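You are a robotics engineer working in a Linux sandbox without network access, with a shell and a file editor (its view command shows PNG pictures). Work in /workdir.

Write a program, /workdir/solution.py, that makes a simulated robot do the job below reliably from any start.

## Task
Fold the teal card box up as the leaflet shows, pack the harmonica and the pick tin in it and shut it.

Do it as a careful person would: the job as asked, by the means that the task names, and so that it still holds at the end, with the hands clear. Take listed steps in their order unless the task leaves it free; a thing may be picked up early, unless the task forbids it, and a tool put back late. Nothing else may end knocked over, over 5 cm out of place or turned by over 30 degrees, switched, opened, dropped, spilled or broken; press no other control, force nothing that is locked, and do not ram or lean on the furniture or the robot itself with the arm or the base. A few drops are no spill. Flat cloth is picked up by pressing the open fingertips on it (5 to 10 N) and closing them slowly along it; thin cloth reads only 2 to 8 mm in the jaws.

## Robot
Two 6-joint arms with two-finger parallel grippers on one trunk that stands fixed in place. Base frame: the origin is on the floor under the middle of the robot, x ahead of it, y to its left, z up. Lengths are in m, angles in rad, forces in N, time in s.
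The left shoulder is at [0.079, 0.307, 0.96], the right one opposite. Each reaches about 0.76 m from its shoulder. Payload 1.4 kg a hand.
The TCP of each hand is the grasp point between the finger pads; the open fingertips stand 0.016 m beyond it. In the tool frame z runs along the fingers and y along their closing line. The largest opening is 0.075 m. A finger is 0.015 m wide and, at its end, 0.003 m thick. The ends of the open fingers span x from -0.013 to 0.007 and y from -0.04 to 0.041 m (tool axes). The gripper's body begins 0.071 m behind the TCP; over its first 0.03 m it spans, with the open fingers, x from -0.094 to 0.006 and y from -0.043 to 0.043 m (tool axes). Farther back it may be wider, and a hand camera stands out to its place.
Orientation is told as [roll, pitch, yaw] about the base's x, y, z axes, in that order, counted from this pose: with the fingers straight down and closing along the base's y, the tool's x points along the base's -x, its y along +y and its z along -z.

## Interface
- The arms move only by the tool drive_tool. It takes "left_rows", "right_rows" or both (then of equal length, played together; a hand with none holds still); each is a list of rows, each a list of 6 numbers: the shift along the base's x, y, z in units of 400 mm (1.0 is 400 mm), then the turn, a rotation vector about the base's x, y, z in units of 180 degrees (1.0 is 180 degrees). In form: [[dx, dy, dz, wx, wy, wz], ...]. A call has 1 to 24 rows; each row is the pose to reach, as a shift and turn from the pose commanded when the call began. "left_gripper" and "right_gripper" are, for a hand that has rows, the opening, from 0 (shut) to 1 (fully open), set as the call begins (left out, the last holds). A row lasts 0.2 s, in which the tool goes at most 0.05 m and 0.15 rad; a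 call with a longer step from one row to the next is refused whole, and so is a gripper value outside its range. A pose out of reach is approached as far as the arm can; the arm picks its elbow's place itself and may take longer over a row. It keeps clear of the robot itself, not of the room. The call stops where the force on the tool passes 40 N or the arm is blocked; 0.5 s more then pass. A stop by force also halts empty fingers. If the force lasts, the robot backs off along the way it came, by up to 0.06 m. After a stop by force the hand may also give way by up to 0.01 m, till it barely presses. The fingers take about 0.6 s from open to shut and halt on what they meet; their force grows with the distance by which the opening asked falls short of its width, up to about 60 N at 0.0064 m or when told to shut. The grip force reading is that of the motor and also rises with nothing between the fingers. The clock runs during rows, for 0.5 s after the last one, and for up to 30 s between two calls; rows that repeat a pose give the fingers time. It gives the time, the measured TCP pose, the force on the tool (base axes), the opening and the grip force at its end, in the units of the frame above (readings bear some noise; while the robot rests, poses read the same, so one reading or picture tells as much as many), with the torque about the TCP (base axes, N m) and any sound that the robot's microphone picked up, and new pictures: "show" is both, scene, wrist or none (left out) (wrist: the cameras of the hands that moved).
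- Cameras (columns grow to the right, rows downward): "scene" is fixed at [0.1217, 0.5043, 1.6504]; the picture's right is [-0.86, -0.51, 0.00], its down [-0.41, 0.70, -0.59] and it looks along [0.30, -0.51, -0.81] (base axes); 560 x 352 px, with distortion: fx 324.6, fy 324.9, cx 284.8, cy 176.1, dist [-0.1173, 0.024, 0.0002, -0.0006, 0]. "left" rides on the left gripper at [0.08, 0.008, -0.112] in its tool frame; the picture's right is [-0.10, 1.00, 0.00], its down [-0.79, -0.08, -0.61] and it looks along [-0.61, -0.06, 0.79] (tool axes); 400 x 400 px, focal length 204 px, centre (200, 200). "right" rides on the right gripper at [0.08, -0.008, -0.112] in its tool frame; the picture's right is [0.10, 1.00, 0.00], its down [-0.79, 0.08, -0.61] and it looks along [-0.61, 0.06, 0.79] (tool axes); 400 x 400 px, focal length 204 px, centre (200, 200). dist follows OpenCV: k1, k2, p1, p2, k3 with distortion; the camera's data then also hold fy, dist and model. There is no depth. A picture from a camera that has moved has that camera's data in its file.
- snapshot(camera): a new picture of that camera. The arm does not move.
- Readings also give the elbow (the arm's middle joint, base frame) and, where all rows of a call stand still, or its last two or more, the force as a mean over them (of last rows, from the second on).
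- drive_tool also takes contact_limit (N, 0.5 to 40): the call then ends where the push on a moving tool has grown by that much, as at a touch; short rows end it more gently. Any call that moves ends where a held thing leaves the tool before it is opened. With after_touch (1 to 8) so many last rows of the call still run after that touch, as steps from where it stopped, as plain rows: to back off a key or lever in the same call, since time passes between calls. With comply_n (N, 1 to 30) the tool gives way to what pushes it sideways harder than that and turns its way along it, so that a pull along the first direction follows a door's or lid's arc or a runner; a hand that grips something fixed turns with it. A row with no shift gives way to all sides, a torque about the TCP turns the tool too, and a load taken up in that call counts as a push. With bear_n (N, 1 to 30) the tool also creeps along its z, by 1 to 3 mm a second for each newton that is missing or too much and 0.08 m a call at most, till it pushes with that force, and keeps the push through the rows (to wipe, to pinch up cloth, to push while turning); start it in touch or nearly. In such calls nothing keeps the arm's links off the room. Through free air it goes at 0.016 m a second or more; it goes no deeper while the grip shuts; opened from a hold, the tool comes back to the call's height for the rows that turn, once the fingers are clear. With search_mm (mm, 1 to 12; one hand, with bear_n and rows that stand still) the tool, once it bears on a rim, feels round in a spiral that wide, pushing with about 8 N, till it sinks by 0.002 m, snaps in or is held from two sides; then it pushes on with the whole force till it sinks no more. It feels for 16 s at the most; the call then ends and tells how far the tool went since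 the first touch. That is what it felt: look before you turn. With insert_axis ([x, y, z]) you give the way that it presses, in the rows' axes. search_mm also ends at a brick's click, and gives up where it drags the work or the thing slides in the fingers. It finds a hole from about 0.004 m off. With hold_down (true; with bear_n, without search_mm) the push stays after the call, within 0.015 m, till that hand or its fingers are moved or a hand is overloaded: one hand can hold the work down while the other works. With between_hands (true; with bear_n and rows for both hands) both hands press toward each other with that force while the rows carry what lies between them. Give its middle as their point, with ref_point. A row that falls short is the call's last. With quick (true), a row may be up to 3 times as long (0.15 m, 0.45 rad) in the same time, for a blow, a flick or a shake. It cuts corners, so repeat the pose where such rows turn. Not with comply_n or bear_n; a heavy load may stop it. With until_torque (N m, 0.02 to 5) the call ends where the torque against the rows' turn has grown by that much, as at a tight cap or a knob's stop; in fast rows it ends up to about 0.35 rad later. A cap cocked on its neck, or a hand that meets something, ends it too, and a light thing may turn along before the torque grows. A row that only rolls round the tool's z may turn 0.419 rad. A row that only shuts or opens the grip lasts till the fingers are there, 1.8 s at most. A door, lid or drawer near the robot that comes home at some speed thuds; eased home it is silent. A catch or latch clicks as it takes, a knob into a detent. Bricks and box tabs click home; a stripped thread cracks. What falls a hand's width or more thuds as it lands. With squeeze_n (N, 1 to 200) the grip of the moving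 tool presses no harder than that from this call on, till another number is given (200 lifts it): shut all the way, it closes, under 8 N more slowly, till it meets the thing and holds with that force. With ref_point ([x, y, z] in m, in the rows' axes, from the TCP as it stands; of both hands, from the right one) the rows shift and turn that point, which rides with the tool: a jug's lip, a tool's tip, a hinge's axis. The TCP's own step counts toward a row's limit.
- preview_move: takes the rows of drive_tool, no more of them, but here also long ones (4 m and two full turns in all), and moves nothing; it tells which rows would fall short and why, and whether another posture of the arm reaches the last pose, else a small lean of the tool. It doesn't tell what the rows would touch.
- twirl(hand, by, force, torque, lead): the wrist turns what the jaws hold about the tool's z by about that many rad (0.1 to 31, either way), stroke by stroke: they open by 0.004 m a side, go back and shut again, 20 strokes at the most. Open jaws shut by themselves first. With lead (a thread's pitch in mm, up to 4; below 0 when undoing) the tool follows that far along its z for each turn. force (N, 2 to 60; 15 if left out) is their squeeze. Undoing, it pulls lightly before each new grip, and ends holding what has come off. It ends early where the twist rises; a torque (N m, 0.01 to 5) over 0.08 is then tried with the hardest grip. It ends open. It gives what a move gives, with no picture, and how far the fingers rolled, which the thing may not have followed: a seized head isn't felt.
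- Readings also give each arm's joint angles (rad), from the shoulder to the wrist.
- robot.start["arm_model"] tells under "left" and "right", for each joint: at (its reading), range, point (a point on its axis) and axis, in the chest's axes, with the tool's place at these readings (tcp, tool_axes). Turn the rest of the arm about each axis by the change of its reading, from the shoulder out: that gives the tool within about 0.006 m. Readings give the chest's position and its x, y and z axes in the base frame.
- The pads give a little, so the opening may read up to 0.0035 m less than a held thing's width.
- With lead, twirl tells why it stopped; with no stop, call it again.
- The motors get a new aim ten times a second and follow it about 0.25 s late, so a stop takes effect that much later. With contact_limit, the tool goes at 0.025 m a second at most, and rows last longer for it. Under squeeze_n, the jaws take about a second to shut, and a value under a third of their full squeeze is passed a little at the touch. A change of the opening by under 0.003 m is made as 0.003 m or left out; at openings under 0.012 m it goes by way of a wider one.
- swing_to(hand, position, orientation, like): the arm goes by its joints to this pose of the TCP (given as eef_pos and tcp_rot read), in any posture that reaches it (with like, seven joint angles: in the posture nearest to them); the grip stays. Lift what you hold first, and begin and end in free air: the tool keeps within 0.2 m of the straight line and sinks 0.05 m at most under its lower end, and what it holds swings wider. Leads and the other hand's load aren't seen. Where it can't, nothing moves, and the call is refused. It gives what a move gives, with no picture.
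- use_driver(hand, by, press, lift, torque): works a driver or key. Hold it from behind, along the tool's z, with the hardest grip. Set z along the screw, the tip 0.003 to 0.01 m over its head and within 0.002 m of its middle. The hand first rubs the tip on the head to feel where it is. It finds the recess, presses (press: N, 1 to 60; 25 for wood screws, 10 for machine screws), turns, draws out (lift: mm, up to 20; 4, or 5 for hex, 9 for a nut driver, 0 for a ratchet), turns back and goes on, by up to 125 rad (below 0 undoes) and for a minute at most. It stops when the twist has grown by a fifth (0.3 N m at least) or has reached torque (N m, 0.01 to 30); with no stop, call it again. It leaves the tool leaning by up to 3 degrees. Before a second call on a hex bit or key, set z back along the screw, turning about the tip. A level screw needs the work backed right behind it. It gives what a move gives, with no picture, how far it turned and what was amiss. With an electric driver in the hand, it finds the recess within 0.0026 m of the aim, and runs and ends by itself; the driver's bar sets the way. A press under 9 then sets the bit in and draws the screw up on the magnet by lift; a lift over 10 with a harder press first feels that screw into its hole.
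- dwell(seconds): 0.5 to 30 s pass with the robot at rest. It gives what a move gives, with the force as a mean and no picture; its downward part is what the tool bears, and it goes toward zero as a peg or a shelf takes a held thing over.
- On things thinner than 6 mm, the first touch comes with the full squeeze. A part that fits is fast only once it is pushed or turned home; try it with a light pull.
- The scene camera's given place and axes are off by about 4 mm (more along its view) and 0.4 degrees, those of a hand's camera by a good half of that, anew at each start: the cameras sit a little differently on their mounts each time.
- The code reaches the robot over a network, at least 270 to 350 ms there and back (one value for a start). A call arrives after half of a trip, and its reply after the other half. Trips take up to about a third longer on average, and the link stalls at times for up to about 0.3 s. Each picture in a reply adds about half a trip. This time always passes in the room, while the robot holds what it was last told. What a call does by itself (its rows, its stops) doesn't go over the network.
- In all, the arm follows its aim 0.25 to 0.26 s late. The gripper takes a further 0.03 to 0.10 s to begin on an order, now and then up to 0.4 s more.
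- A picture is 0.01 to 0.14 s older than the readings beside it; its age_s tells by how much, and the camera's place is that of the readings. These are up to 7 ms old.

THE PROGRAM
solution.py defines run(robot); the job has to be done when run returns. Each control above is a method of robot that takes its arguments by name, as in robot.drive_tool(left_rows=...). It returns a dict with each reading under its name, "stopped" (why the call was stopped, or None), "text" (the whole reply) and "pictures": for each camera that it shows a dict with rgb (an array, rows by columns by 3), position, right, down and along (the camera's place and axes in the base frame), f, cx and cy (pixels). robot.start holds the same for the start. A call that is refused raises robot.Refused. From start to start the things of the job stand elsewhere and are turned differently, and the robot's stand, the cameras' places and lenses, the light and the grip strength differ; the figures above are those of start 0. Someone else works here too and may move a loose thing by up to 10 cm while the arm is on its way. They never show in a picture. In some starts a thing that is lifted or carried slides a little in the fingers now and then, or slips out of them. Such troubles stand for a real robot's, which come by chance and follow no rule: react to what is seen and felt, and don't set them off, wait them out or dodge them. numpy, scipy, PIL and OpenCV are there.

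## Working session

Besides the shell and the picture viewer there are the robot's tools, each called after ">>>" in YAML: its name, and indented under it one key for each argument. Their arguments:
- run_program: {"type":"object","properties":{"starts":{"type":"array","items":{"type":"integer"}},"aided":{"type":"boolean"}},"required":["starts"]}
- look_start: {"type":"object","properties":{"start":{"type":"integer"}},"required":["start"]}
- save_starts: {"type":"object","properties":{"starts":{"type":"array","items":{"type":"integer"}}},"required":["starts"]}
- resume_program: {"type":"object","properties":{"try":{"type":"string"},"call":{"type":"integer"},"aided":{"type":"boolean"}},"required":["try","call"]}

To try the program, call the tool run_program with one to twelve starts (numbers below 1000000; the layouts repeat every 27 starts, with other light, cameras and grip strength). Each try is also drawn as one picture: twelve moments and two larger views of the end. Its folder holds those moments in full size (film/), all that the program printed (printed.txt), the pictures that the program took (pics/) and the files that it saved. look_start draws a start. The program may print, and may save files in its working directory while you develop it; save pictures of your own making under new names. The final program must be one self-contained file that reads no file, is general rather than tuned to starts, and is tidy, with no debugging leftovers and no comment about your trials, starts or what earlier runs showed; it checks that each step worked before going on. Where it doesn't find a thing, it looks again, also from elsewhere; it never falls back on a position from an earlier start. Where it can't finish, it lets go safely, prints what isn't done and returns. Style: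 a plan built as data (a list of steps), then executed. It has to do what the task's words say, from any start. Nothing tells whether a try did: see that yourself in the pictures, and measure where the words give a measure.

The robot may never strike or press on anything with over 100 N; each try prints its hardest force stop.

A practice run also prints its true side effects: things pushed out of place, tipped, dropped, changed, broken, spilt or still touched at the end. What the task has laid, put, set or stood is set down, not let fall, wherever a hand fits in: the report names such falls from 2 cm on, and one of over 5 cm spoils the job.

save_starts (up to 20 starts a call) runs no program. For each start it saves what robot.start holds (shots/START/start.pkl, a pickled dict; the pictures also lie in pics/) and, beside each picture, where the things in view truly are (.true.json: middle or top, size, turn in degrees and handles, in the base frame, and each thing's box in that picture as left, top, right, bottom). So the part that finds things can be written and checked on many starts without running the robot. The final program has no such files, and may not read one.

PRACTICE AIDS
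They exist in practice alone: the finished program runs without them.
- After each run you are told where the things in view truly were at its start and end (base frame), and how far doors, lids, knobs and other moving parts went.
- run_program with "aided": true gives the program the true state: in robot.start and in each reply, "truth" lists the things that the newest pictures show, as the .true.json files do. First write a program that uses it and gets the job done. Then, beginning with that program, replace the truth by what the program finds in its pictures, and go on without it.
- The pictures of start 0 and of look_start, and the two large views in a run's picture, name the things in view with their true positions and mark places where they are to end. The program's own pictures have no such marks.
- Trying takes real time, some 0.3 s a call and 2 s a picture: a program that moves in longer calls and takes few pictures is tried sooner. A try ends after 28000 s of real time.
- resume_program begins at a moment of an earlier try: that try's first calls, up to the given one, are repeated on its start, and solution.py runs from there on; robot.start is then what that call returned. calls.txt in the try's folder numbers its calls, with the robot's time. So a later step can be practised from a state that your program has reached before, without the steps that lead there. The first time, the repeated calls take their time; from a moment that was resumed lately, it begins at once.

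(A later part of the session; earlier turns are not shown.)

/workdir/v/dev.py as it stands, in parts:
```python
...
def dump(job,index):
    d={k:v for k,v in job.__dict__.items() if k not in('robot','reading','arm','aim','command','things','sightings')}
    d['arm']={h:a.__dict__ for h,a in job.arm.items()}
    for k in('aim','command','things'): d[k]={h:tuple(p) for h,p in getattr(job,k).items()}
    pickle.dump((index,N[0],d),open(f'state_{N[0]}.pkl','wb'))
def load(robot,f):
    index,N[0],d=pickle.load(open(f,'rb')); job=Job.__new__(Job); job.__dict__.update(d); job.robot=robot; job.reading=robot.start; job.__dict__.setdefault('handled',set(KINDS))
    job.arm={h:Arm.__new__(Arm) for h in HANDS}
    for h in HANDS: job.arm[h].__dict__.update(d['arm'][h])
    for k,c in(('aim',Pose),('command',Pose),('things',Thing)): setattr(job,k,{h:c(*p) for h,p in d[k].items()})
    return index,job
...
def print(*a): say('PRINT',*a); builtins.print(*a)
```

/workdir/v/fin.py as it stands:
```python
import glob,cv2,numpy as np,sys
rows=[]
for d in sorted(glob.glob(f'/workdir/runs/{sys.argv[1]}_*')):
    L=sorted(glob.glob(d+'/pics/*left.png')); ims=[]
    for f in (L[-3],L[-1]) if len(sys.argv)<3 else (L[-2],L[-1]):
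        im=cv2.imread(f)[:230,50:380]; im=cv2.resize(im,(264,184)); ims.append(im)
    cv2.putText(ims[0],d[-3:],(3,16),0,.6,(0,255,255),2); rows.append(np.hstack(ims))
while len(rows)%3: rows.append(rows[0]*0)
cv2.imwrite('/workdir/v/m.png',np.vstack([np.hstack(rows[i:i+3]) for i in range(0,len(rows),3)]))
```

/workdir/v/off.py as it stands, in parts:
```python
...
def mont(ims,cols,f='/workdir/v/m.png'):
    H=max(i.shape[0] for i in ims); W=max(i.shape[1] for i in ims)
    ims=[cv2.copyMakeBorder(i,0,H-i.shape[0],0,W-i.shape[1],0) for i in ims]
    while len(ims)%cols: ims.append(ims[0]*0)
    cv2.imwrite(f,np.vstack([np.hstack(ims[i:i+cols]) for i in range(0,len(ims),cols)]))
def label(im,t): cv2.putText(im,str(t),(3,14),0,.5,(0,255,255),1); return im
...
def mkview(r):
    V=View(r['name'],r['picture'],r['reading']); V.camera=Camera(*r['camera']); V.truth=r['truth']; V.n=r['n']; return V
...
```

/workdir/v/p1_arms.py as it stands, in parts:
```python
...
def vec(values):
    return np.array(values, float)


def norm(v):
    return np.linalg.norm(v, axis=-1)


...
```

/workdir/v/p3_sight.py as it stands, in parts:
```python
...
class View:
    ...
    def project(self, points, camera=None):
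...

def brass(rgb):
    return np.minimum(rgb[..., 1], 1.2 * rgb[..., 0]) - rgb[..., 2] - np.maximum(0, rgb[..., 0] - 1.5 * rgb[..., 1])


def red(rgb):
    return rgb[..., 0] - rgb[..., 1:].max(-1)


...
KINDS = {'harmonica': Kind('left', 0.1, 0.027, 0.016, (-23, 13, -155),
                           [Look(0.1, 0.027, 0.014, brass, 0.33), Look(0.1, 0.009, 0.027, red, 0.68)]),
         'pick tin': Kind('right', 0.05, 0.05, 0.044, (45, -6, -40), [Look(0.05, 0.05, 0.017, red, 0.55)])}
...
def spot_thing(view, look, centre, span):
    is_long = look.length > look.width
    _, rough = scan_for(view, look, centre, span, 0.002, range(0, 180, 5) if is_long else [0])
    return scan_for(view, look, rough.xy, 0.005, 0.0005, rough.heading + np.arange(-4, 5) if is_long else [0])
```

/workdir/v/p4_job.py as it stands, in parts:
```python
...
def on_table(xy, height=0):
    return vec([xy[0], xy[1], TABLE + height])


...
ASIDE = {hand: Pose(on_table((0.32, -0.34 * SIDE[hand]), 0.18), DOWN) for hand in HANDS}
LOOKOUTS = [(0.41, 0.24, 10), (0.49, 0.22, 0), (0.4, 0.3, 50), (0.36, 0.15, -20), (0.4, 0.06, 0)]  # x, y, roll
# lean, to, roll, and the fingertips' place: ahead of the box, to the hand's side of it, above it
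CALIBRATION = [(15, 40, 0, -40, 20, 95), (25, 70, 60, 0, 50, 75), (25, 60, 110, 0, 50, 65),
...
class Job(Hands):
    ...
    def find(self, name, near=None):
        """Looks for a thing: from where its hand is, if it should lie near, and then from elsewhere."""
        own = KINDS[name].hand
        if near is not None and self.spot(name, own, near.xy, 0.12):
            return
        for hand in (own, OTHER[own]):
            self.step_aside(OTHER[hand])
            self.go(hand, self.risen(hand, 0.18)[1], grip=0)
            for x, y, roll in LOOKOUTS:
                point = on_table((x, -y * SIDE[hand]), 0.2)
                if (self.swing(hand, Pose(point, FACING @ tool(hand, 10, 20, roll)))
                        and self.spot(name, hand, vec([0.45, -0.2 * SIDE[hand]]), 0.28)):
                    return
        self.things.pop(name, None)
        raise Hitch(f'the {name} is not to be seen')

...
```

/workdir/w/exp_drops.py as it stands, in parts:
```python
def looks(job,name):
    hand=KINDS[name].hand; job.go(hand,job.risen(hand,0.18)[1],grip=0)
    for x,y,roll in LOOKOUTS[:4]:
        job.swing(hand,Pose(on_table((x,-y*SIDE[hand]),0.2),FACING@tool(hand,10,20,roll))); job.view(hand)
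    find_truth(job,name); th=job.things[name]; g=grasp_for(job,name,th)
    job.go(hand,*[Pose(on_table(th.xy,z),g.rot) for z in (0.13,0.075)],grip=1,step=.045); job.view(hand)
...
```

```bash
cd /workdir; python3 - <<'E'
import re
p='v/p3_sight.py'; s=open(p).read()
old=s[s.index('def brass(rgb):'):s.index('def red(rgb):')]
new='''def metal(rgb):
    """Brass, or the glare of polished plate."""
    r, g, b = np.moveaxis(rgb, -1, 0)
    brass = np.minimum(g, 1.2 * r) - b - np.maximum(0, r - 1.5 * g)
    return np.maximum(brass, 1.5 * (rgb.mean(-1) - 200))


'''
s=s.replace(old,new).replace('0.014, brass, 0.33','0.014, metal, 0.33'); open(p,'w').write(s)
p='v/p4_job.py'; s=open(p).read()
s=s.replace("LOOKOUTS = [(0.41, 0.24, 10), (0.49, 0.22, 0), (0.4, 0.3, 50), (0.36, 0.15, -20), (0.4, 0.06, 0)]  # x, y, roll",
"# x, y, roll\nLOOKOUTS = [(0.41, 0.24, 10), (0.49, 0.22, 0), (0.4, 0.3, 50), (0.36, 0.15, -20), (0.4, 0.06, 0), (0.52, 0.33, 20)]")
open(p,'w').write(s)
E
cat > v/t22.py <<'E'
exec(open('/workdir/v/off.py').read())
from multiprocessing import Pool
R=[r for r in pickle.load(open('/tmp/spotviews.pkl','rb')) if r['truth']]
def one(a):
    i,gain,name=a; r=dict(R[i]); p=r['picture']=dict(r['picture'])
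    if gain!=1: p['rgb']=cv2.GaussianBlur(np.clip(p['rgb'].astype('f4')*gain,0,255),(0,0),.8).astype('u1')
    t=r['truth'].get(name); far=r['step'].startswith('find')
    c,span=(vec([.45,.2 if r['name']=='left' else -.2]),.28) if far or not t or name!=r['what'] else (vec(t['centre'][:2])+[.01,-.013],.12)
    s,th=spot_thing(mkview(r),KINDS[name].looks[0],c,span)
    return a,float(s),norm(th.xy-t['centre'][:2])*1e3 if t else 999,th.xy
if __name__=='__main__':
    tins=[i for i,r in enumerate(R) if r['what']=='pick tin']
    jobs=[(i,g,'pick tin') for i in tins for g in(1,1.3)]+[(i,g,'harmonica') for i in tins for g in(1,1.3) if R[i]['step'].startswith('find') or i%3==0]
    res=Pool(2).map(one,jobs); pickle.dump(res,open('/tmp/res2.pkl','wb'))
    for name in KINDS:
        for g in (1,1.3):
            S=[x for x in res if x[0][1:]==(g,name)]
            print(name,g,len(S),'low hits',sorted(round(x[1],2) for x in S if x[2]<40)[:10],'wrong',sorted([(round(x[1],2),x[0][0],x[3].round(2).tolist()) for x in S if x[2]>=40])[::-1][:7])
E
OMP_NUM_THREADS=1 OPENBLAS_NUM_THREADS=1 python3 v/t22.py
```

```text
harmonica 1 106 low hits [0.25, 0.26, 0.27, 0.3, 0.31, 0.31, 0.32, 0.33, 0.33, 0.34] wrong [(0.34, 89, [0.69, -0.28]), (0.27, 237, [0.37, -0.03]), (0.25, 297, [0.36, -0.03]), (0.25, 228, [0.36, -0.03]), (0.24, 411, [0.65, -0.33]), (0.24, 192, [0.66, -0.3]), (0.23, 201, [0.64, -0.28])]
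harmonica 1.3 106 low hits [0.28, 0.31, 0.31, 0.32, 0.33, 0.33, 0.33] wrong [(0.3, 297, [0.36, -0.03]), (0.3, 216, [0.36, -0.02]), (0.29, 353, [0.71, -0.41]), (0.29, 237, [0.36, -0.03]), (0.27, 228, [0.36, -0.03]), (0.26, 309, [0.58, -0.22]), (0.26, 230, [0.62, -0.31])]
pick tin 1 188 low hits [0.31, 0.32, 0.73, 0.74, 0.78, 0.86, 0.87, 0.94, 0.94, 0.95] wrong [(0.3, 307, [0.63, -0.36])]
pick tin 1.3 188 low hits [0.39, 0.41, 0.43, 0.44, 0.49, 0.56, 0.59, 0.59, 0.62, 0.65] wrong [(0.3, 307, [0.63, -0.36]), (0.26, 331, [0.63, -0.36]), (0.26, 32, [0.62, -0.36])]
```

```bash
cd /workdir; python3 - <<'E'
exec(open('/workdir/v/off.py').read())
R=[r for r in pickle.load(open('/tmp/spotviews.pkl','rb')) if r['truth']]; res=pickle.load(open('/tmp/res2.pkl','rb')); ims=[]
def crop(a,xy,txt):
    r=R[a[0]]; v=mkview(r); p=np.clip(v.project(on_table(xy,.014)).astype(int),0,399); rgb=np.clip(r['picture']['rgb'].astype('f4')*a[1],0,255)
    im=cv2.copyMakeBorder(rgb[...,::-1].astype('u1'),80,80,80,80,0)[p[1]:p[1]+160,p[0]:p[0]+160].copy(); cv2.circle(im,(80,80),3,(0,255,0))
    return label(im[::-1,::-1].copy(),txt)
W=sorted([x for x in res if x[0][2]=='harmonica' and x[2]>=40],key=lambda x:-x[1])[:8]
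L=sorted([x for x in res if x[0][2]=='pick tin' and x[2]<40],key=lambda x:x[1])[:8]
mont([crop(a,xy,f"{R[a[0]]['run'][9:]} g{a[1]} {s:.2f}") for a,s,e,xy in W+L],8)
E
```

```text
(no output)
```

View /workdir/v/m.png

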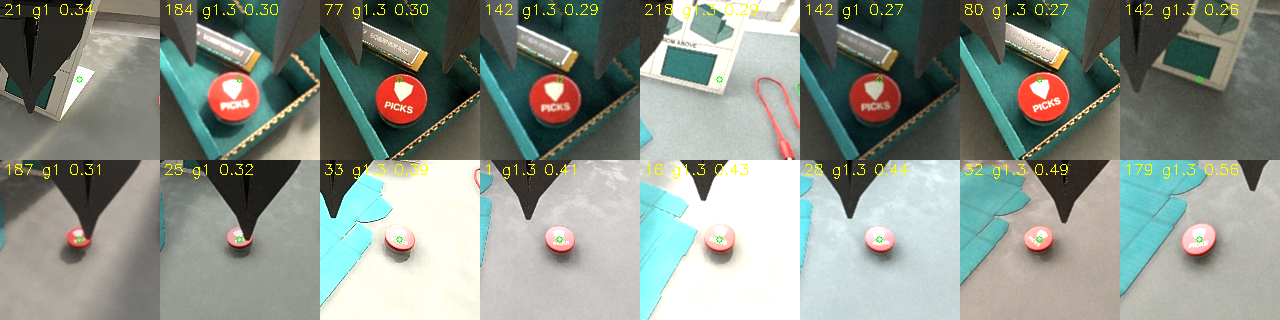

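```bash
cd /workdir; sed -i 's/0.014, metal, 0.33/0.014, metal, 0.35/' v/p3_sight.py
sed -i 's/vec(\[0.45, -0.2 \* SIDE\[hand\]\]), 0.28)/vec([0.39, -0.23 * SIDE[hand]]), 0.26)/' v/p4_job.py
cat v/p[1-6]_*.py > solution.py; awk 'length>120' solution.py; python3 -m py_compile solution.py; python3 -m pyflakes solution.py 2>&1 | head; diff v/final_112.py solution.py; cp solution.py v/final_118.py; python3 v/fin.py 113
```

```text
python3.13: No module named pyflakes
660,661c660,664
< def brass(rgb):
<     return np.minimum(rgb[..., 1], 1.2 * rgb[..., 0]) - rgb[..., 2] - np.maximum(0, rgb[..., 0] - 1.5 * rgb[..., 1])
---
> def metal(rgb):
>     """Brass, or the glare of polished plate."""
>     r, g, b = np.moveaxis(rgb, -1, 0)
>     brass = np.minimum(g, 1.2 * r) - b - np.maximum(0, r - 1.5 * g)
>     return np.maximum(brass, 1.5 * (rgb.mean(-1) - 200))
673c676
<                            [Look(0.1, 0.027, 0.014, brass, 0.33), Look(0.1, 0.009, 0.027, red, 0.68)]),
---
>                            [Look(0.1, 0.027, 0.014, metal, 0.35), Look(0.1, 0.009, 0.027, red, 0.68)]),
753c756,757
< LOOKOUTS = [(0.41, 0.24, 10), (0.49, 0.22, 0), (0.4, 0.3, 50), (0.36, 0.15, -20), (0.4, 0.06, 0)]  # x, y, roll
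---
> # x, y, roll
> LOOKOUTS = [(0.41, 0.24, 10), (0.49, 0.22, 0), (0.4, 0.3, 50), (0.36, 0.15, -20), (0.4, 0.06, 0), (0.52, 0.33, 20)]
933c937
<                         and self.spot(name, hand, vec([0.45, -0.2 * SIDE[hand]]), 0.28)):
---
>                         and self.spot(name, hand, vec([0.39, -0.23 * SIDE[hand]]), 0.26)):
1482c1486
<         room = min(norm(around - fingers[:, None]).min(), 0.025)
---
>         room = norm(around - fingers[:, None]).min(initial=0.025)
```

View /workdir/v/m.png

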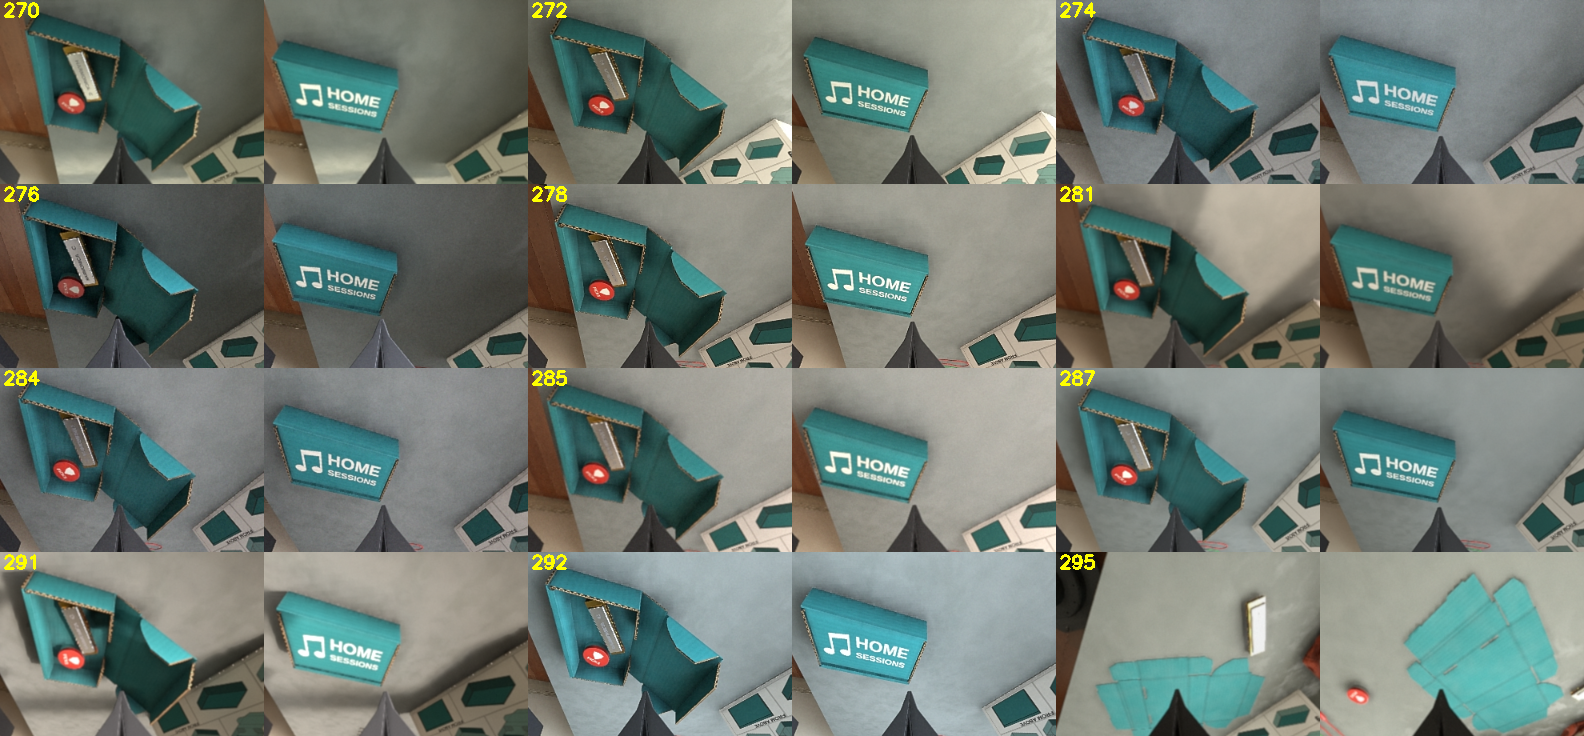

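>>> run_program:
  starts: [295,297,298,303,306,308,309,312,315,317,321,322]

```text
start 295: the program ran to its end; ended at 662 s after 322 calls; force stops 0; side effects: none; picture: runs/118_start295/film.png
truly, at the start (base frame, m): teal card box middle [0.503, 0.124, 0.751], turned -54.0 degrees; harmonica middle [0.54, 0.378, 0.76], turned -34.0 degrees; teal card box inside top [0.504, 0.125, 0.753], turned -54.0 degrees; pick tin middle [0.543, -0.181, 0.759], turned -54.0 degrees; green plug middle [0.612, -0.424, 0.757], turned 90.0 degrees; green plug middle [0.612, -0.466, 0.757], turned 90.0 degrees; red plug middle [0.612, -0.383, 0.757], turned 90.0 degrees; red plug middle [0.612, -0.341, 0.757], turned 90.0 degrees; teal card box left side middle [0.438, 0.213, 0.751], turned to -0.0 degrees (shut 90.0, open 0.0); teal card box left back ear middle [0.503, 0.26, 0.751], turned to 0.0 degrees (shut 90.0, open 0.0); teal card box left front ear middle [0.371, 0.165, 0.751], turned to -0.0 degrees (shut 90.0, open 0.0)
truly, at the end (base frame, m): teal card box wall top middle [0.365, -0.078, 0.799], turned to 87.6 degrees (shut 90.0, open 0.0); teal card box front wall middle [0.365, -0.082, 0.775], turned to 89.4 degrees (shut 90.0, open 0.0); teal card box inner wall middle [0.365, -0.075, 0.776], turned to 91.6 degrees (shut 90.0, open 0.0); teal card box lid flap middle [0.365, -0.07, 0.776], turned to 85.3 degrees (shut 90.0, open 0.0); teal card box lid middle [0.367, -0.018, 0.797], turned to 94.4 degrees (shut 90.0, open 0.0); teal card box back wall middle [0.369, 0.033, 0.775], turned to 87.4 degrees (shut 90.0, open 0.0); teal card box right side middle [0.453, -0.028, 0.775], turned to 89.6 degrees (shut 90.0,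 open 0.0); teal card box left side middle [0.28, -0.022, 0.775], turned to 89.5 degrees (shut 90.0, open 0.0); red plug middle [0.612, -0.341, 0.757], turned 90.0 degrees; box leaflet middle [0.856, 0.13, 0.883], turned -95.0 degrees
truly, parts that move: teal card box left side turns from 90 (shut) to 0 (open) degrees: -0 at the start, -0 to 146 on the way, 89.5 at the end; teal card box left back ear turns from 90 (shut) to 0 (open) degrees: 0 at the start, -27.5 to 150.2 on the way, 89.4 at the end; teal card box left front ear turns from 90 (shut) to 0 (open) degrees: -0 at the start, -27.5 to 148.8 on the way, 89.6 at the end; teal card box front wall turns from 90 (shut) to 0 (open) degrees: -0 at the start, -0 to 91.5 on the way, 89.4 at the end; teal card box wall top turns from 90 (shut) to 0 (open) degrees: -0 at the start, -0.1 to 97.3 on the way, 87.6 at the end; teal card box inner wall turns from 90 (shut) to 0 (open) degrees: -0 at the start, -0 to 107.1 on the way, 91.6 at the end; teal card box back wall turns from 90 (shut) to 0 (open) degrees: -0 at the start, -0.9 to 90.5 on the way, 87.4 at the end; teal card box left lid wing turns from 90 (shut) to 0 (open) degrees: 0 at the start, -0.1 to 172 on the way, 93 at the end
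The box is folded, packed and shut.

start 297: the program ran to its end; ended at 683 s after 315 calls; force stops 0; side effects: none; picture: runs/118_start297/film.png
truly, at the start (base frame, m): teal card box middle [0.449, -0.129, 0.751], turned -131.0 degrees; harmonica middle [0.522, 0.126, 0.76], turned -89.0 degrees; teal card box inside top [0.451, -0.13, 0.753], turned -131.0 degrees; pick tin middle [0.477, -0.379, 0.759], turned -96.0 degrees; teal card box right back ear middle [0.438, -0.264, 0.751], turned to 0.0 degrees (shut 90.0, open 0.0); teal card box right side middle [0.377, -0.212, 0.751], turned to -0.0 degrees (shut 90.0, open 0.0); teal card box right lid wing middle [0.504, -0.307, 0.751], turned to 0.0 degrees (shut 90.0, open 0.0); teal card box right front ear middle [0.315, -0.158, 0.751], turned to -0.0 degrees (shut 90.0, open 0.0)
truly, at the end (base frame, m): teal card box wall top middle [0.381, -0.082, 0.799], turned to 87.3 degrees (shut 90.0, open 0.0); teal card box front wall middle [0.381, -0.086, 0.775], turned to 89.4 degrees (shut 90.0, open 0.0); teal card box lid flap middle [0.381, -0.074, 0.777], turned to 85.7 degrees (shut 90.0, open 0.0); teal card box inner wall middle [0.381, -0.078, 0.776], turned to 91.8 degrees (shut 90.0, open 0.0); teal card box lid middle [0.382, -0.022, 0.797], turned to 93.9 degrees (shut 90.0, open 0.0); teal card box back wall middle [0.383, 0.029, 0.775], turned to 87.4 degrees (shut 90.0, open 0.0); teal card box right side middle [0.468, -0.03, 0.775], turned to 89.5 degrees (shut 90.0, open 0.0); teal card box left side middle [0.295, -0.027, 0.775], turned to 89.5 degrees (shut 90.0, open 0.0); orange t-shirt middle [0.735, 0.269, 0.784], its own corners (two of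 the hem, then the upper outer ends) [[0.814, 0.273, 0.751], [0.744, 0.261, 0.751], [0.681, 0.364, 0.751], [0.788, 0.207, 0.751]], the middle of its top edge [0.654, 0.281, 0.76], 17% lying open; box leaflet middle [0.844, -0.051, 0.883], turned -92.0 degrees
truly, parts that move: teal card box right back ear turns from 90 (shut) to 0 (open) degrees: 0 at the start, -20 to 149.3 on the way, 89.4 at the end; teal card box right side turns from 90 (shut) to 0 (open) degrees: -0 at the start, -0.1 to 143.3 on the way, 89.5 at the end; teal card box right lid wing turns from 90 (shut) to 0 (open) degrees: 0 at the start, 0 to 172 on the way, 92.8 at the end; teal card box right front ear turns from 90 (shut) to 0 (open) degrees: -0 at the start, -20 to 148.8 on the way, 89.6 at the end; teal card box left front ear turns from 90 (shut) to 0 (open) degrees: -0 at the start, -19.3 to 149 on the way, 89.6 at the end; teal card box inner wall turns from 90 (shut) to 0 (open) degrees: -0 at the start, -0 to 108.9 on the way, 91.8 at the end; teal card box wall top turns from 90 (shut) to 0 (open) degrees: -0 at the start, -0 to 93.4 on the way, 87.3 at the end; teal card box left side turns from 90 (shut) to 0 (open) degrees: -0 at the start, -0 to 143.1 on the way, 89.5 at the end
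The box is folded, packed and shut.

start 298: the program ran to its end; ended at 639 s after 296 calls; force stops 0; side effects: none; picture: runs/118_start298/film.png
truly, at the start (base frame, m): teal card box middle [0.473, 0.001, 0.751], turned -74.0 degrees; harmonica middle [0.522, 0.278, 0.76], turned -6.0 degrees; teal card box inside top [0.475, 0.001, 0.753], turned -74.0 degrees; pick tin middle [0.536, -0.256, 0.759], turned -69.0 degrees; red plug middle [0.612, -0.441, 0.757], turned 90.0 degrees; red plug middle [0.612, -0.483, 0.757], turned 90.0 degrees; green plug middle [0.612, -0.524, 0.757], turned 90.0 degrees; teal card box right front ear middle [0.424, -0.128, 0.751], turned to -0.0 degrees (shut 90.0, open 0.0); green plug middle [0.612, -0.566, 0.757], turned 90.0 degrees
truly, at the end (base frame, m): teal card box wall top middle [0.391, -0.075, 0.799], turned to 87.2 degrees (shut 90.0, open 0.0); teal card box front wall middle [0.391, -0.078, 0.775], turned to 89.4 degrees (shut 90.0, open 0.0); teal card box inner wall middle [0.391, -0.071, 0.776], turned to 92.0 degrees (shut 90.0, open 0.0); teal card box lid flap middle [0.391, -0.066, 0.776], turned to 85.3 degrees (shut 90.0, open 0.0); teal card box lid middle [0.392, -0.014, 0.797], turned to 94.3 degrees (shut 90.0, open 0.0); teal card box back wall middle [0.393, 0.037, 0.775], turned to 87.4 degrees (shut 90.0, open 0.0); teal card box right side middle [0.478, -0.022, 0.775], turned to 89.6 degrees (shut 90.0, open 0.0); teal card box left lid wing middle [0.311, -0.015, 0.78], turned to 92.6 degrees (shut 90.0, open 0.0); teal card box left side middle [0.305, -0.02, 0.775], turned to 89.5 degrees (shut 90.0, open 0.0); box leaflet middle [0.856, -0.025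, 0.883], turned -83.0 degrees; orange t-shirt middle [0.734, 0.369, 0.784], its own corners (two of the hem, then the upper outer ends) [[0.814, 0.374, 0.751], [0.743, 0.361, 0.751], [0.681, 0.464, 0.751], [0.788, 0.308, 0.751]], the middle of its top edge [0.654, 0.381, 0.76], 17% lying open; red plug middle [0.612, -0.441, 0.757], turned 90.0 degrees
truly, parts that move: teal card box right front ear turns from 90 (shut) to 0 (open) degrees: -0 at the start, -15 to 148.9 on the way, 89.6 at the end; teal card box left side turns from 90 (shut) to 0 (open) degrees: -0 at the start, -0 to 145 on the way, 89.5 at the end; teal card box left front ear turns from 90 (shut) to 0 (open) degrees: -0 at the start, -24.5 to 149.4 on the way, 89.6 at the end; teal card box left back ear turns from 90 (shut) to 0 (open) degrees: 0 at the start, -24.5 to 148.9 on the way, 89.4 at the end; teal card box left lid wing turns from 90 (shut) to 0 (open) degrees: 0 at the start, 0 to 172 on the way, 92.6 at the end; teal card box front wall turns from 90 (shut) to 0 (open) degrees: -0 at the start, -0 to 92.1 on the way, 89.4 at the end; teal card box back wall turns from 90 (shut) to 0 (open) degrees: -0 at the start, -0.3 to 90.5 on the way, 87.4 at the end; teal card box wall top turns from 90 (shut) to 0 (open) degrees: -0 at the start, -0 to 96.9 on the way, 87.2 at the end
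The box is folded, packed and shut.

start 303: the program ran to its end; ended at 682 s after 312 calls; force stops 0; side effects: none; picture: runs/118_start303/film.png
truly, at the start (base frame, m): teal card box middle [0.507, -0.113, 0.751], turned -114.0 degrees; harmonica middle [0.522, 0.142, 0.76], turned -154.0 degrees; teal card box inside top [0.509, -0.114, 0.753], turned -114.0 degrees; pick tin middle [0.544, -0.314, 0.759], turned -92.0 degrees; teal card box right front ear middle [0.386, -0.179, 0.751], turned to -0.0 degrees (shut 90.0, open 0.0); teal card box right side middle [0.461, -0.214, 0.751], turned to -0.0 degrees (shut 90.0, open 0.0)
truly, at the end (base frame, m): teal card box wall top middle [0.382, -0.078, 0.799], turned to 85.3 degrees (shut 90.0, open 0.0); teal card box front wall middle [0.382, -0.081, 0.775], turned to 89.4 degrees (shut 90.0, open 0.0); teal card box lid flap middle [0.382, -0.069, 0.777], turned to 85.8 degrees (shut 90.0, open 0.0); teal card box inner wall middle [0.382, -0.074, 0.776], turned to 93.8 degrees (shut 90.0, open 0.0); teal card box lid middle [0.382, -0.017, 0.797], turned to 93.8 degrees (shut 90.0, open 0.0); teal card box back wall middle [0.382, 0.034, 0.775], turned to 87.4 degrees (shut 90.0, open 0.0); teal card box right side middle [0.469, -0.023, 0.775], turned to 89.4 degrees (shut 90.0, open 0.0); teal card box left side middle [0.295, -0.025, 0.775], turned to 89.4 degrees (shut 90.0, open 0.0); orange t-shirt middle [0.735, 0.319, 0.784], its own corners (two of the hem, then the upper outer ends) [[0.814, 0.323, 0.751], [0.744, 0.311, 0.751], [0.681, 0.414, 0.751], [0.788, 0.257, 0.751]], the middle of its top edge [0.654, 0.331, 0.76], 17% lying open
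truly, parts that move: teal card box right front ear turns from 90 (shut) to 0 (open) degrees: -0 at the start, -21.9 to 148.2 on the way, 89.6 at the end; teal card box right side turns from 90 (shut) to 0 (open) degrees: -0 at the start, -0.1 to 144 on the way, 89.4 at the end; teal card box left front ear turns from 90 (shut) to 0 (open) degrees: -0 at the start, -24.1 to 148.8 on the way, 89.6 at the end; teal card box inner wall turns from 90 (shut) to 0 (open) degrees: -0 at the start, -0 to 109.3 on the way, 93.8 at the end; teal card box left side turns from 90 (shut) to 0 (open) degrees: -0 at the start, -0 to 145.3 on the way, 89.4 at the end; teal card box wall top turns from 90 (shut) to 0 (open) degrees: -0 at the start, -0 to 96.5 on the way, 85.3 at the end; teal card box front wall turns from 90 (shut) to 0 (open) degrees: -0 at the start, -0 to 91.9 on the way, 89.4 at the end; teal card box left back ear turns from 90 (shut) to 0 (open) degrees: 0 at the start, -24.1 to 150.3 on the way, 89.4 at the end
The box is folded, packed and shut.

start 306: the program ran to its end; ended at 637 s after 315 calls; force stops 0; side effects: none; picture: runs/118_start306/film.png
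truly, at the start (base frame, m): teal card box middle [0.485, -0.03, 0.751], turned -108.0 degrees; harmonica middle [0.451, 0.216, 0.76], turned -29.0 degrees; teal card box inside top [0.487, -0.031, 0.753], turned -108.0 degrees; pick tin middle [0.405, -0.237, 0.759], turned -103.0 degrees; teal card box right front ear middle [0.373, -0.109, 0.751], turned to -0.0 degrees (shut 90.0, open 0.0); teal card box right side middle [0.451, -0.135, 0.751], turned to -0.0 degrees (shut 90.0, open 0.0); teal card box inner wall middle [0.358, 0.012, 0.751], turned to -0.0 degrees (shut 90.0, open 0.0); teal card box wall top middle [0.384, 0.003, 0.751], turned to -0.0 degrees (shut 90.0, open 0.0); teal card box front wall middle [0.409, -0.005, 0.751], turned to -0.0 degrees (shut 90.0, open 0.0); teal card box right back ear middle [0.526, -0.16, 0.751], turned to 0.0 degrees (shut 90.0, open 0.0); teal card box back wall middle [0.562, -0.055, 0.751], turned to -0.0 degrees (shut 90.0, open 0.0); teal card box left front ear middle [0.442, 0.1, 0.751], turned to -0.0 degrees (shut 90.0, open 0.0); teal card box right lid wing middle [0.604, -0.174, 0.751], turned to 0.0 degrees (shut 90.0, open 0.0); teal card box left side middle [0.52, 0.074, 0.751], turned to -0.0 degrees (shut 90.0, open 0.0); teal card box lid middle [0.633, -0.079, 0.751], turned to -0.0 degrees (shut 90.0, open 0.0); teal card box left back ear middle [0.595, 0.049, 0.751], turned to 0.0 degrees (shut 90.0, open 0.0)
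truly, at the end (base frame, m): teal card box wall top middle [0.388, -0.075, 0.799], turned to 87.6 degrees (shut 90.0, open 0.0); teal card box front wall middle [0.388, -0.078, 0.775], turned to 89.4 degrees (shut 90.0, open 0.0); teal card box lid flap middle [0.389, -0.066, 0.777], turned to 85.8 degrees (shut 90.0, open 0.0); teal card box inner wall middle [0.388, -0.071, 0.776], turned to 91.6 degrees (shut 90.0, open 0.0); teal card box lid middle [0.389, -0.014, 0.797], turned to 93.8 degrees (shut 90.0, open 0.0); teal card box back wall middle [0.389, 0.037, 0.775], turned to 87.4 degrees (shut 90.0, open 0.0); teal card box right side middle [0.476, -0.022, 0.775], turned to 89.5 degrees (shut 90.0, open 0.0); teal card box left side middle [0.302, -0.02, 0.775], turned to 89.4 degrees (shut 90.0, open 0.0); orange t-shirt middle [0.685, 0.369, 0.784], its own corners (two of the hem, then the upper outer ends) [[0.764, 0.373, 0.751], [0.694, 0.361, 0.751], [0.631, 0.464, 0.751], [0.738, 0.307, 0.751]], the middle of its top edge [0.604, 0.381, 0.76], 17% lying open; box leaflet middle [0.865, 0.013, 0.883], turned -84.0 degrees
truly, parts that move: teal card box right front ear turns from 90 (shut) to 0 (open) degrees: -0 at the start, -23.1 to 148.7 on the way, 89.6 at the end; teal card box right side turns from 90 (shut) to 0 (open) degrees: -0 at the start, -0.1 to 144.5 on the way, 89.5 at the end; teal card box inner wall turns from 90 (shut) to 0 (open) degrees: -0 at the start, -0 to 108.4 on the way, 91.6 at the end; teal card box wall top turns from 90 (shut) to 0 (open) degrees: -0 at the start, -0 to 98.4 on the way, 87.6 at the end; teal card box front wall turns from 90 (shut) to 0 (open) degrees: -0 at the start, -0 to 92.3 on the way,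 89.4 at the end; teal card box right back ear turns from 90 (shut) to 0 (open) degrees: 0 at the start, -23.1 to 149.4 on the way, 89.4 at the end; teal card box back wall turns from 90 (shut) to 0 (open) degrees: -0 at the start, -0.4 to 90.5 on the way, 87.4 at the end; teal card box left front ear turns from 90 (shut) to 0 (open) degrees: -0 at the start, -18.4 to 148.6 on the way, 89.6 at the end
The box is folded, packed and shut.

start 308: the program ran to its end; ended at 675 s after 319 calls; force stops 0; side effects: none; picture: runs/118_start308/film.png
truly, at the start (base frame, m): teal card box middle [0.505, 0.017, 0.751], turned -152.0 degrees; harmonica middle [0.49, 0.294, 0.76], turned -26.0 degrees; teal card box inside top [0.506, 0.015, 0.753], turned -152.0 degrees; pick tin middle [0.475, -0.259, 0.759], turned -88.0 degrees; teal card box right side middle [0.408, -0.035, 0.751], turned to -0.0 degrees (shut 90.0, open 0.0); teal card box right back ear middle [0.446, -0.105, 0.751], turned to 0.0 degrees (shut 90.0, open 0.0); teal card box right front ear middle [0.369, 0.037, 0.751], turned to -0.0 degrees (shut 90.0, open 0.0); teal card box right lid wing middle [0.492, -0.169, 0.751], turned to 0.0 degrees (shut 90.0, open 0.0); teal card box back wall middle [0.543, -0.054, 0.751], turned to -0.0 degrees (shut 90.0, open 0.0); teal card box front wall middle [0.467, 0.087, 0.751], turned to -0.0 degrees (shut 90.0, open 0.0); teal card box wall top middle [0.454, 0.111, 0.751], turned to -0.0 degrees (shut 90.0, open 0.0); teal card box lid middle [0.578, -0.12, 0.751], turned to -0.0 degrees (shut 90.0, open 0.0); teal card box inner wall middle [0.441, 0.134, 0.751], turned to -0.0 degrees (shut 90.0, open 0.0); teal card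 box lid flap middle [0.612, -0.182, 0.751], turned to 0.0 degrees (shut 90.0, open 0.0); teal card box left side middle [0.602, 0.069, 0.751], turned to -0.0 degrees (shut 90.0, open 0.0); teal card box left back ear middle [0.639, -0.001, 0.751], turned to 0.0 degrees (shut 90.0, open 0.0)
truly, at the end (base frame, m): teal card box wall top middle [0.387, -0.077, 0.799], turned to 87.3 degrees (shut 90.0, open 0.0); teal card box front wall middle [0.387, -0.08, 0.775], turned to 89.4 degrees (shut 90.0, open 0.0); teal card box inner wall middle [0.387, -0.073, 0.776], turned to 91.8 degrees (shut 90.0, open 0.0); teal card box lid flap middle [0.387, -0.068, 0.776], turned to 85.2 degrees (shut 90.0, open 0.0); teal card box lid middle [0.387, -0.016, 0.797], turned to 94.5 degrees (shut 90.0, open 0.0); teal card box back wall middle [0.387, 0.035, 0.775], turned to 87.5 degrees (shut 90.0, open 0.0); teal card box right side middle [0.474, -0.023, 0.775], turned to 89.6 degrees (shut 90.0, open 0.0); teal card box left side middle [0.3, -0.023, 0.775], turned to 89.6 degrees (shut 90.0, open 0.0); orange t-shirt middle [0.734, 0.369, 0.784], its own corners (two of the hem, then the upper outer ends) [[0.814, 0.374, 0.751], [0.743, 0.361, 0.751], [0.681, 0.464, 0.751], [0.788, 0.308, 0.751]], the middle of its top edge [0.654, 0.381, 0.76], 17% lying open; red plug middle [0.612, -0.441, 0.757], turned 90.0 degrees
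truly, parts that move: teal card box right side turns from 90 (shut) to 0 (open) degrees: -0 at the start, -0.1 to 144.5 on the way, 89.6 at the end; teal card box right back ear turns from 90 (shut) to 0 (open) degrees: 0 at the start, -23.2 to 149.8 on the way, 89.4 at the end; teal card box right front ear turns from 90 (shut) to 0 (open) degrees: -0 at the start, -23.2 to 143.9 on the way, 89.6 at the end; teal card box right lid wing turns from 90 (shut) to 0 (open) degrees: 0 at the start, -0.1 to 172 on the way, 93.6 at the end; teal card box back wall turns from 90 (shut) to 0 (open) degrees: -0 at the start, -0.3 to 90.5 on the way, 87.5 at the end; teal card box front wall turns from 90 (shut) to 0 (open) degrees: -0 at the start, -0.1 to 92.5 on the way, 89.4 at the end; teal card box wall top turns from 90 (shut) to 0 (open) degrees: -0 at the start, -0 to 96.9 on the way, 87.3 at the end; teal card box lid turns from 90 (shut) to 0 (open) degrees: -0 at the start, -1.2 to 94.5 on the way, 94.5 at the end
The box is folded, packed and shut.

start 309: the program ran to its end; ended at 623 s after 301 calls; force stops 0; side effects: none; picture: runs/118_start309/film.png
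truly, at the start (base frame, m): teal card box middle [0.479, 0.043, 0.751], turned -84.0 degrees; harmonica middle [0.532, 0.288, 0.76], turned 143.0 degrees; teal card box inside top [0.481, 0.043, 0.753], turned -84.0 degrees; pick tin middle [0.534, -0.269, 0.759], turned -92.0 degrees; red plug middle [0.612, -0.441, 0.757], turned 90.0 degrees; red plug middle [0.612, -0.483, 0.757], turned 90.0 degrees; green plug middle [0.612, -0.524, 0.757], turned 90.0 degrees; teal card box left front ear middle [0.386, 0.144, 0.751], turned to -0.0 degrees (shut 90.0, open 0.0); teal card box right front ear middle [0.408, -0.075, 0.751], turned to -0.0 degrees (shut 90.0, open 0.0); teal card box left side middle [0.468, 0.153, 0.751], turned to -0.0 degrees (shut 90.0, open 0.0)
truly, at the end (base frame, m): teal card box wall top middle [0.392, -0.073, 0.799], turned to 87.2 degrees (shut 90.0, open 0.0); teal card box lid flap middle [0.392, -0.065, 0.79], turned to 90.8 degrees (shut 90.0, open 0.0); teal card box front wall middle [0.392, -0.077, 0.775], turned to 89.4 degrees (shut 90.0, open 0.0); teal card box lid middle [0.392, -0.012, 0.804], turned to 87.4 degrees (shut 90.0, open 0.0); teal card box back wall middle [0.391, 0.038, 0.775], turned to 86.8 degrees (shut 90.0, open 0.0); teal card box left lid wing middle [0.309, -0.017, 0.787], turned to 87.5 degrees (shut 90.0, open 0.0); teal card box right side middle [0.478, -0.019, 0.775], turned to 89.2 degrees (shut 90.0, open 0.0); teal card box left side middle [0.305, -0.02, 0.775], turned to 89.1 degrees (shut 90.0, open 0.0); orange t-shirt middle [0.735, 0.369, 0.784], its own corners (two of the hem, then the upper outer ends) [[0.814, 0.373, 0.751], [0.744, 0.361, 0.751], [0.681, 0.464, 0.751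], [0.788, 0.307, 0.751]], the middle of its top edge [0.654, 0.381, 0.76], 17% lying open; red plug middle [0.612, -0.441, 0.757], turned 90.0 degrees
truly, parts that move: teal card box left front ear turns from 90 (shut) to 0 (open) degrees: -0 at the start, -15.1 to 149.1 on the way, 89.6 at the end; teal card box right front ear turns from 90 (shut) to 0 (open) degrees: -0 at the start, -19.5 to 147.9 on the way, 89.6 at the end; teal card box left side turns from 90 (shut) to 0 (open) degrees: -0 at the start, -0 to 141.7 on the way, 89.1 at the end; teal card box left back ear turns from 90 (shut) to 0 (open) degrees: 0 at the start, -15.1 to 149.6 on the way, 89.3 at the end; teal card box front wall turns from 90 (shut) to 0 (open) degrees: -0 at the start, -0 to 92.5 on the way, 89.4 at the end; teal card box wall top turns from 90 (shut) to 0 (open) degrees: -0 at the start, -0.1 to 98.5 on the way, 87.2 at the end; teal card box inner wall turns from 90 (shut) to 0 (open) degrees: -0 at the start, -0 to 109.4 on the way, 91.9 at the end; teal card box back wall turns from 90 (shut) to 0 (open) degrees: -0 at the start, -0.7 to 90.5 on the way, 86.8 at the end
The box is folded, packed and shut.

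start 312: the program ran to its end; ended at 655 s after 312 calls; force stops 0; side effects: none; picture: runs/118_start312/film.png
truly, at the start (base frame, m): teal card box middle [0.483, -0.065, 0.751], turned -66.0 degrees; harmonica middle [0.505, 0.283, 0.76], turned 7.0 degrees; teal card box inside top [0.484, -0.064, 0.753], turned -66.0 degrees; pick tin middle [0.502, -0.263, 0.759], turned -94.0 degrees; teal card box left front ear middle [0.362, 0.002, 0.751], turned to -0.0 degrees (shut 90.0, open 0.0); teal card box left side middle [0.438, 0.035, 0.751], turned to -0.0 degrees (shut 90.0, open 0.0); teal card box left back ear middle [0.51, 0.068, 0.751], turned to 0.0 degrees (shut 90.0, open 0.0); teal card box front wall middle [0.409, -0.098, 0.751], turned to -0.0 degrees (shut 90.0, open 0.0); teal card box wall top middle [0.385, -0.109, 0.751], turned to -0.0 degrees (shut 90.0, open 0.0); teal card box inner wall middle [0.361, -0.12, 0.751], turned to -0.0 degrees (shut 90.0, open 0.0); teal card box left lid wing middle [0.586, 0.09, 0.751], turned to 0.0 degrees (shut 90.0, open 0.0); teal card box back wall middle [0.556, -0.032, 0.751], turned to -0.0 degrees (shut 90.0, open 0.0); teal card box lid middle [0.624, -0.002, 0.751], turned to -0.0 degrees (shut 90.0, open 0.0); teal card box right front ear middle [0.452, -0.199, 0.751], turned to -0.0 degrees (shut 90.0, open 0.0); teal card box right side middle [0.528, -0.166, 0.751], turned to -0.0 degrees (shut 90.0, open 0.0); teal card box right back ear middle [0.6, -0.133, 0.751], turned to 0.0 degrees (shut 90.0, open 0.0)
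truly, at the end (base frame, m): teal card box wall top middle [0.402, -0.078, 0.799], turned to 87.8 degrees (shut 90.0, open 0.0); teal card box front wall middle [0.402, -0.081, 0.775], turned to 89.4 degrees (shut 90.0, open 0.0); teal card box inner wall middle [0.402, -0.074, 0.776], turned to 91.3 degrees (shut 90.0, open 0.0); teal card box lid flap middle [0.402, -0.069, 0.777], turned to 85.5 degrees (shut 90.0, open 0.0); teal card box lid middle [0.403, -0.017, 0.797], turned to 94.1 degrees (shut 90.0, open 0.0); teal card box back wall middle [0.404, 0.034, 0.775], turned to 87.4 degrees (shut 90.0, open 0.0); teal card box right side middle [0.489, -0.025, 0.775], turned to 89.6 degrees (shut 90.0, open 0.0); teal card box left side middle [0.316, -0.023, 0.775], turned to 89.5 degrees (shut 90.0, open 0.0); orange t-shirt middle [0.735, 0.369, 0.784], its own corners (two of the hem, then the upper outer ends) [[0.814, 0.373, 0.751], [0.744, 0.361, 0.751], [0.681, 0.464, 0.751], [0.788, 0.307, 0.751]], the middle of its top edge [0.654, 0.381, 0.76], 17% lying open; box leaflet middle [0.856, -0.082, 0.883], turned -104.0 degrees
truly, parts that move: teal card box left front ear turns from 90 (shut) to 0 (open) degrees: -0 at the start, -24.5 to 145.3 on the way, 89.6 at the end; teal card box left side turns from 90 (shut) to 0 (open) degrees: -0 at the start, -0.1 to 145 on the way, 89.5 at the end; teal card box left back ear turns from 90 (shut) to 0 (open) degrees: 0 at the start, -24.5 to 150.6 on the way, 89.4 at the end; teal card box front wall turns from 90 (shut) to 0 (open) degrees: -0 at the start, -0 to 90.8 on the way, 89.4 at the end; teal card box wall top turns from 90 (shut) to 0 (open) degrees: -0 at the start, -0 to 98 on the way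, 87.8 at the end; teal card box inner wall turns from 90 (shut) to 0 (open) degrees: -0 at the start, -0 to 108.8 on the way, 91.3 at the end; teal card box left lid wing turns from 90 (shut) to 0 (open) degrees: 0 at the start, 0 to 172 on the way, 93.2 at the end; teal card box back wall turns from 90 (shut) to 0 (open) degrees: -0 at the start, -1.1 to 90.5 on the way, 87.4 at the end
The box is folded, packed and shut.

start 315: the program ran to its end; ended at 645 s after 304 calls; force stops 0; side effects: none; picture: runs/118_start315/film.png
truly, at the start (base frame, m): teal card box middle [0.478, -0.102, 0.751], turned -17.0 degrees; harmonica middle [0.423, 0.246, 0.76], turned 31.0 degrees; teal card box inside top [0.478, -0.101, 0.753], turned -17.0 degrees; pick tin middle [0.425, -0.299, 0.759], turned -106.0 degrees; teal card box left back ear middle [0.395, 0.006, 0.751], turned to 0.0 degrees (shut 90.0, open 0.0); teal card box left side middle [0.372, -0.071, 0.751], turned to -0.0 degrees (shut 90.0, open 0.0); teal card box left lid wing middle [0.428, 0.077, 0.751], turned to 0.0 degrees (shut 90.0, open 0.0); teal card box left front ear middle [0.349, -0.15, 0.751], turned to -0.0 degrees (shut 90.0, open 0.0); teal card box back wall middle [0.501, -0.025, 0.751], turned to -0.0 degrees (shut 90.0, open 0.0); teal card box lid middle [0.522, 0.046, 0.751], turned to -0.0 degrees (shut 90.0, open 0.0); teal card box lid flap middle [0.543, 0.114, 0.751], turned to 0.0 degrees (shut 90.0, open 0.0); teal card box front wall middle [0.455, -0.179, 0.751], turned to -0.0 degrees (shut 90.0, open 0.0); teal card box wall top middle [0.447, -0.205, 0.751], turned to -0.0 degrees (shut 90.0, open 0.0); teal card box inner wall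 middle [0.44, -0.23, 0.751], turned to -0.0 degrees (shut 90.0, open 0.0); teal card box right lid wing middle [0.618, 0.021, 0.751], turned to 0.0 degrees (shut 90.0, open 0.0); teal card box right back ear middle [0.606, -0.057, 0.751], turned to 0.0 degrees (shut 90.0, open 0.0)
truly, at the end (base frame, m): teal card box wall top middle [0.378, -0.083, 0.799], turned to 84.7 degrees (shut 90.0, open 0.0); teal card box front wall middle [0.378, -0.086, 0.775], turned to 89.4 degrees (shut 90.0, open 0.0); teal card box lid flap middle [0.378, -0.075, 0.777], turned to 86.3 degrees (shut 90.0, open 0.0); teal card box inner wall middle [0.378, -0.079, 0.776], turned to 94.4 degrees (shut 90.0, open 0.0); teal card box lid middle [0.379, -0.022, 0.797], turned to 93.4 degrees (shut 90.0, open 0.0); teal card box back wall middle [0.38, 0.028, 0.775], turned to 87.8 degrees (shut 90.0, open 0.0); teal card box right side middle [0.466, -0.031, 0.775], turned to 89.4 degrees (shut 90.0, open 0.0); teal card box left lid wing middle [0.298, -0.023, 0.78], turned to 92.8 degrees (shut 90.0, open 0.0); teal card box left side middle [0.292, -0.027, 0.775], turned to 89.4 degrees (shut 90.0, open 0.0); orange t-shirt middle [0.685, 0.319, 0.784], its own corners (two of the hem, then the upper outer ends) [[0.764, 0.323, 0.751], [0.694, 0.311, 0.751], [0.631, 0.414, 0.751], [0.738, 0.257, 0.751]], the middle of its top edge [0.604, 0.331, 0.76], 17% lying open; box leaflet middle [0.837, 0.005, 0.883], turned -87.0 degrees
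truly, parts that move: teal card box left back ear turns from 90 (shut) to 0 (open) degrees: 0 at the start, -27.9 to 150.5 on the way, 89.4 at the end; teal card box left side turns from 90 (shut) to 0 (open) degrees: -0 at the start, -0 to 146.3 on the way, 89.4 at the end; teal card box left lid wing turns from 90 (shut) to 0 (open) degrees: 0 at the start, -0.1 to 172 on the way, 92.8 at the end; teal card box left front ear turns from 90 (shut) to 0 (open) degrees: -0 at the start, -27.9 to 148.9 on the way, 89.6 at the end; teal card box back wall turns from 90 (shut) to 0 (open) degrees: -0 at the start, -0.3 to 90.5 on the way, 87.8 at the end; teal card box lid turns from 90 (shut) to 0 (open) degrees: -0 at the start, -1.2 to 93.4 on the way, 93.4 at the end; teal card box lid flap turns from 90 (shut) to 0 (open) degrees: 0 at the start, 0 to 114.7 on the way, 86.3 at the end; teal card box front wall turns from 90 (shut) to 0 (open) degrees: -0 at the start, -0.1 to 92.1 on the way, 89.4 at the end
The box is folded, packed and shut.

start 317: the program ran to its end; ended at 727 s after 337 calls; force stops 0; side effects: none; picture: runs/118_start317/film.png
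truly, at the start (base frame, m): teal card box middle [0.441, 0.037, 0.751], turned 76.0 degrees; harmonica middle [0.457, 0.349, 0.76], turned -30.0 degrees; teal card box inside top [0.439, 0.037, 0.753], turned 76.0 degrees; pick tin middle [0.433, -0.193, 0.759], turned -54.0 degrees; red plug middle [0.562, -0.433, 0.757], turned 90.0 degrees; green plug middle [0.562, -0.474, 0.757], turned 90.0 degrees; red plug middle [0.562, -0.391, 0.757], turned 90.0 degrees; green plug middle [0.562, -0.516, 0.757], turned 90.0 degrees; teal card box right lid wing middle [0.311, 0.171, 0.751], turned to 0.0 degrees (shut 90.0, open 0.0); teal card box right back ear middle [0.39, 0.163, 0.751], turned to 0.0 degrees (shut 90.0, open 0.0)
truly, at the end (base frame, m): teal card box wall top middle [0.386, -0.08, 0.799], turned to 88.6 degrees (shut 90.0, open 0.0); teal card box front wall middle [0.386, -0.083, 0.775], turned to 89.4 degrees (shut 90.0, open 0.0); teal card box lid flap middle [0.386, -0.072, 0.777], turned to 85.6 degrees (shut 90.0, open 0.0); teal card box inner wall middle [0.386, -0.076, 0.776], turned to 90.6 degrees (shut 90.0, open 0.0); teal card box lid middle [0.387, -0.02, 0.797], turned to 94.0 degrees (shut 90.0, open 0.0); teal card box back wall middle [0.387, 0.031, 0.775], turned to 87.4 degrees (shut 90.0, open 0.0); teal card box right side middle [0.473, -0.027, 0.775], turned to 89.6 degrees (shut 90.0, open 0.0); teal card box left lid wing middle [0.306, -0.021, 0.78], turned to 92.9 degrees (shut 90.0, open 0.0); teal card box left side middle [0.3, -0.026, 0.775], turned to 89.5 degrees (shut 90.0, open 0.0); red plug middle [0.562, -0.391, 0.757], turned 90.0 degrees; red plug middle [0.562, -0.433, 0.757], turned 90.0 degrees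; box leaflet middle [0.845, 0.013, 0.883], turned -107.0 degrees; green plug middle [0.562, -0.474, 0.757], turned 90.0 degrees; orange t-shirt middle [0.684, 0.419, 0.784], its own corners (two of the hem, then the upper outer ends) [[0.764, 0.424, 0.751], [0.693, 0.411, 0.751], [0.631, 0.514, 0.751], [0.738, 0.358, 0.751]], the middle of its top edge [0.604, 0.431, 0.76], 17% lying open
truly, parts that move: teal card box right lid wing turns from 90 (shut) to 0 (open) degrees: 0 at the start, 0 to 172 on the way, 92.8 at the end; teal card box right back ear turns from 90 (shut) to 0 (open) degrees: 0 at the start, -22 to 146.8 on the way, 89.4 at the end; teal card box right side turns from 90 (shut) to 0 (open) degrees: -0 at the start, -0 to 144.1 on the way, 89.6 at the end; teal card box back wall turns from 90 (shut) to 0 (open) degrees: -0 at the start, -0.4 to 90.5 on the way, 87.4 at the end; teal card box right front ear turns from 90 (shut) to 0 (open) degrees: -0 at the start, -22 to 149 on the way, 89.6 at the end; teal card box lid turns from 90 (shut) to 0 (open) degrees: -0 at the start, -1.2 to 94 on the way, 94 at the end; teal card box front wall turns from 90 (shut) to 0 (open) degrees: -0 at the start, -0.1 to 92.1 on the way, 89.4 at the end; teal card box lid flap turns from 90 (shut) to 0 (open) degrees: -0 at the start, -0 to 112.6 on the way, 85.6 at the end
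The box is folded, packed and shut.

start 321: the program ran to its end; ended at 688 s after 328 calls; force stops 0; side effects: none; picture: runs/118_start321/film.png
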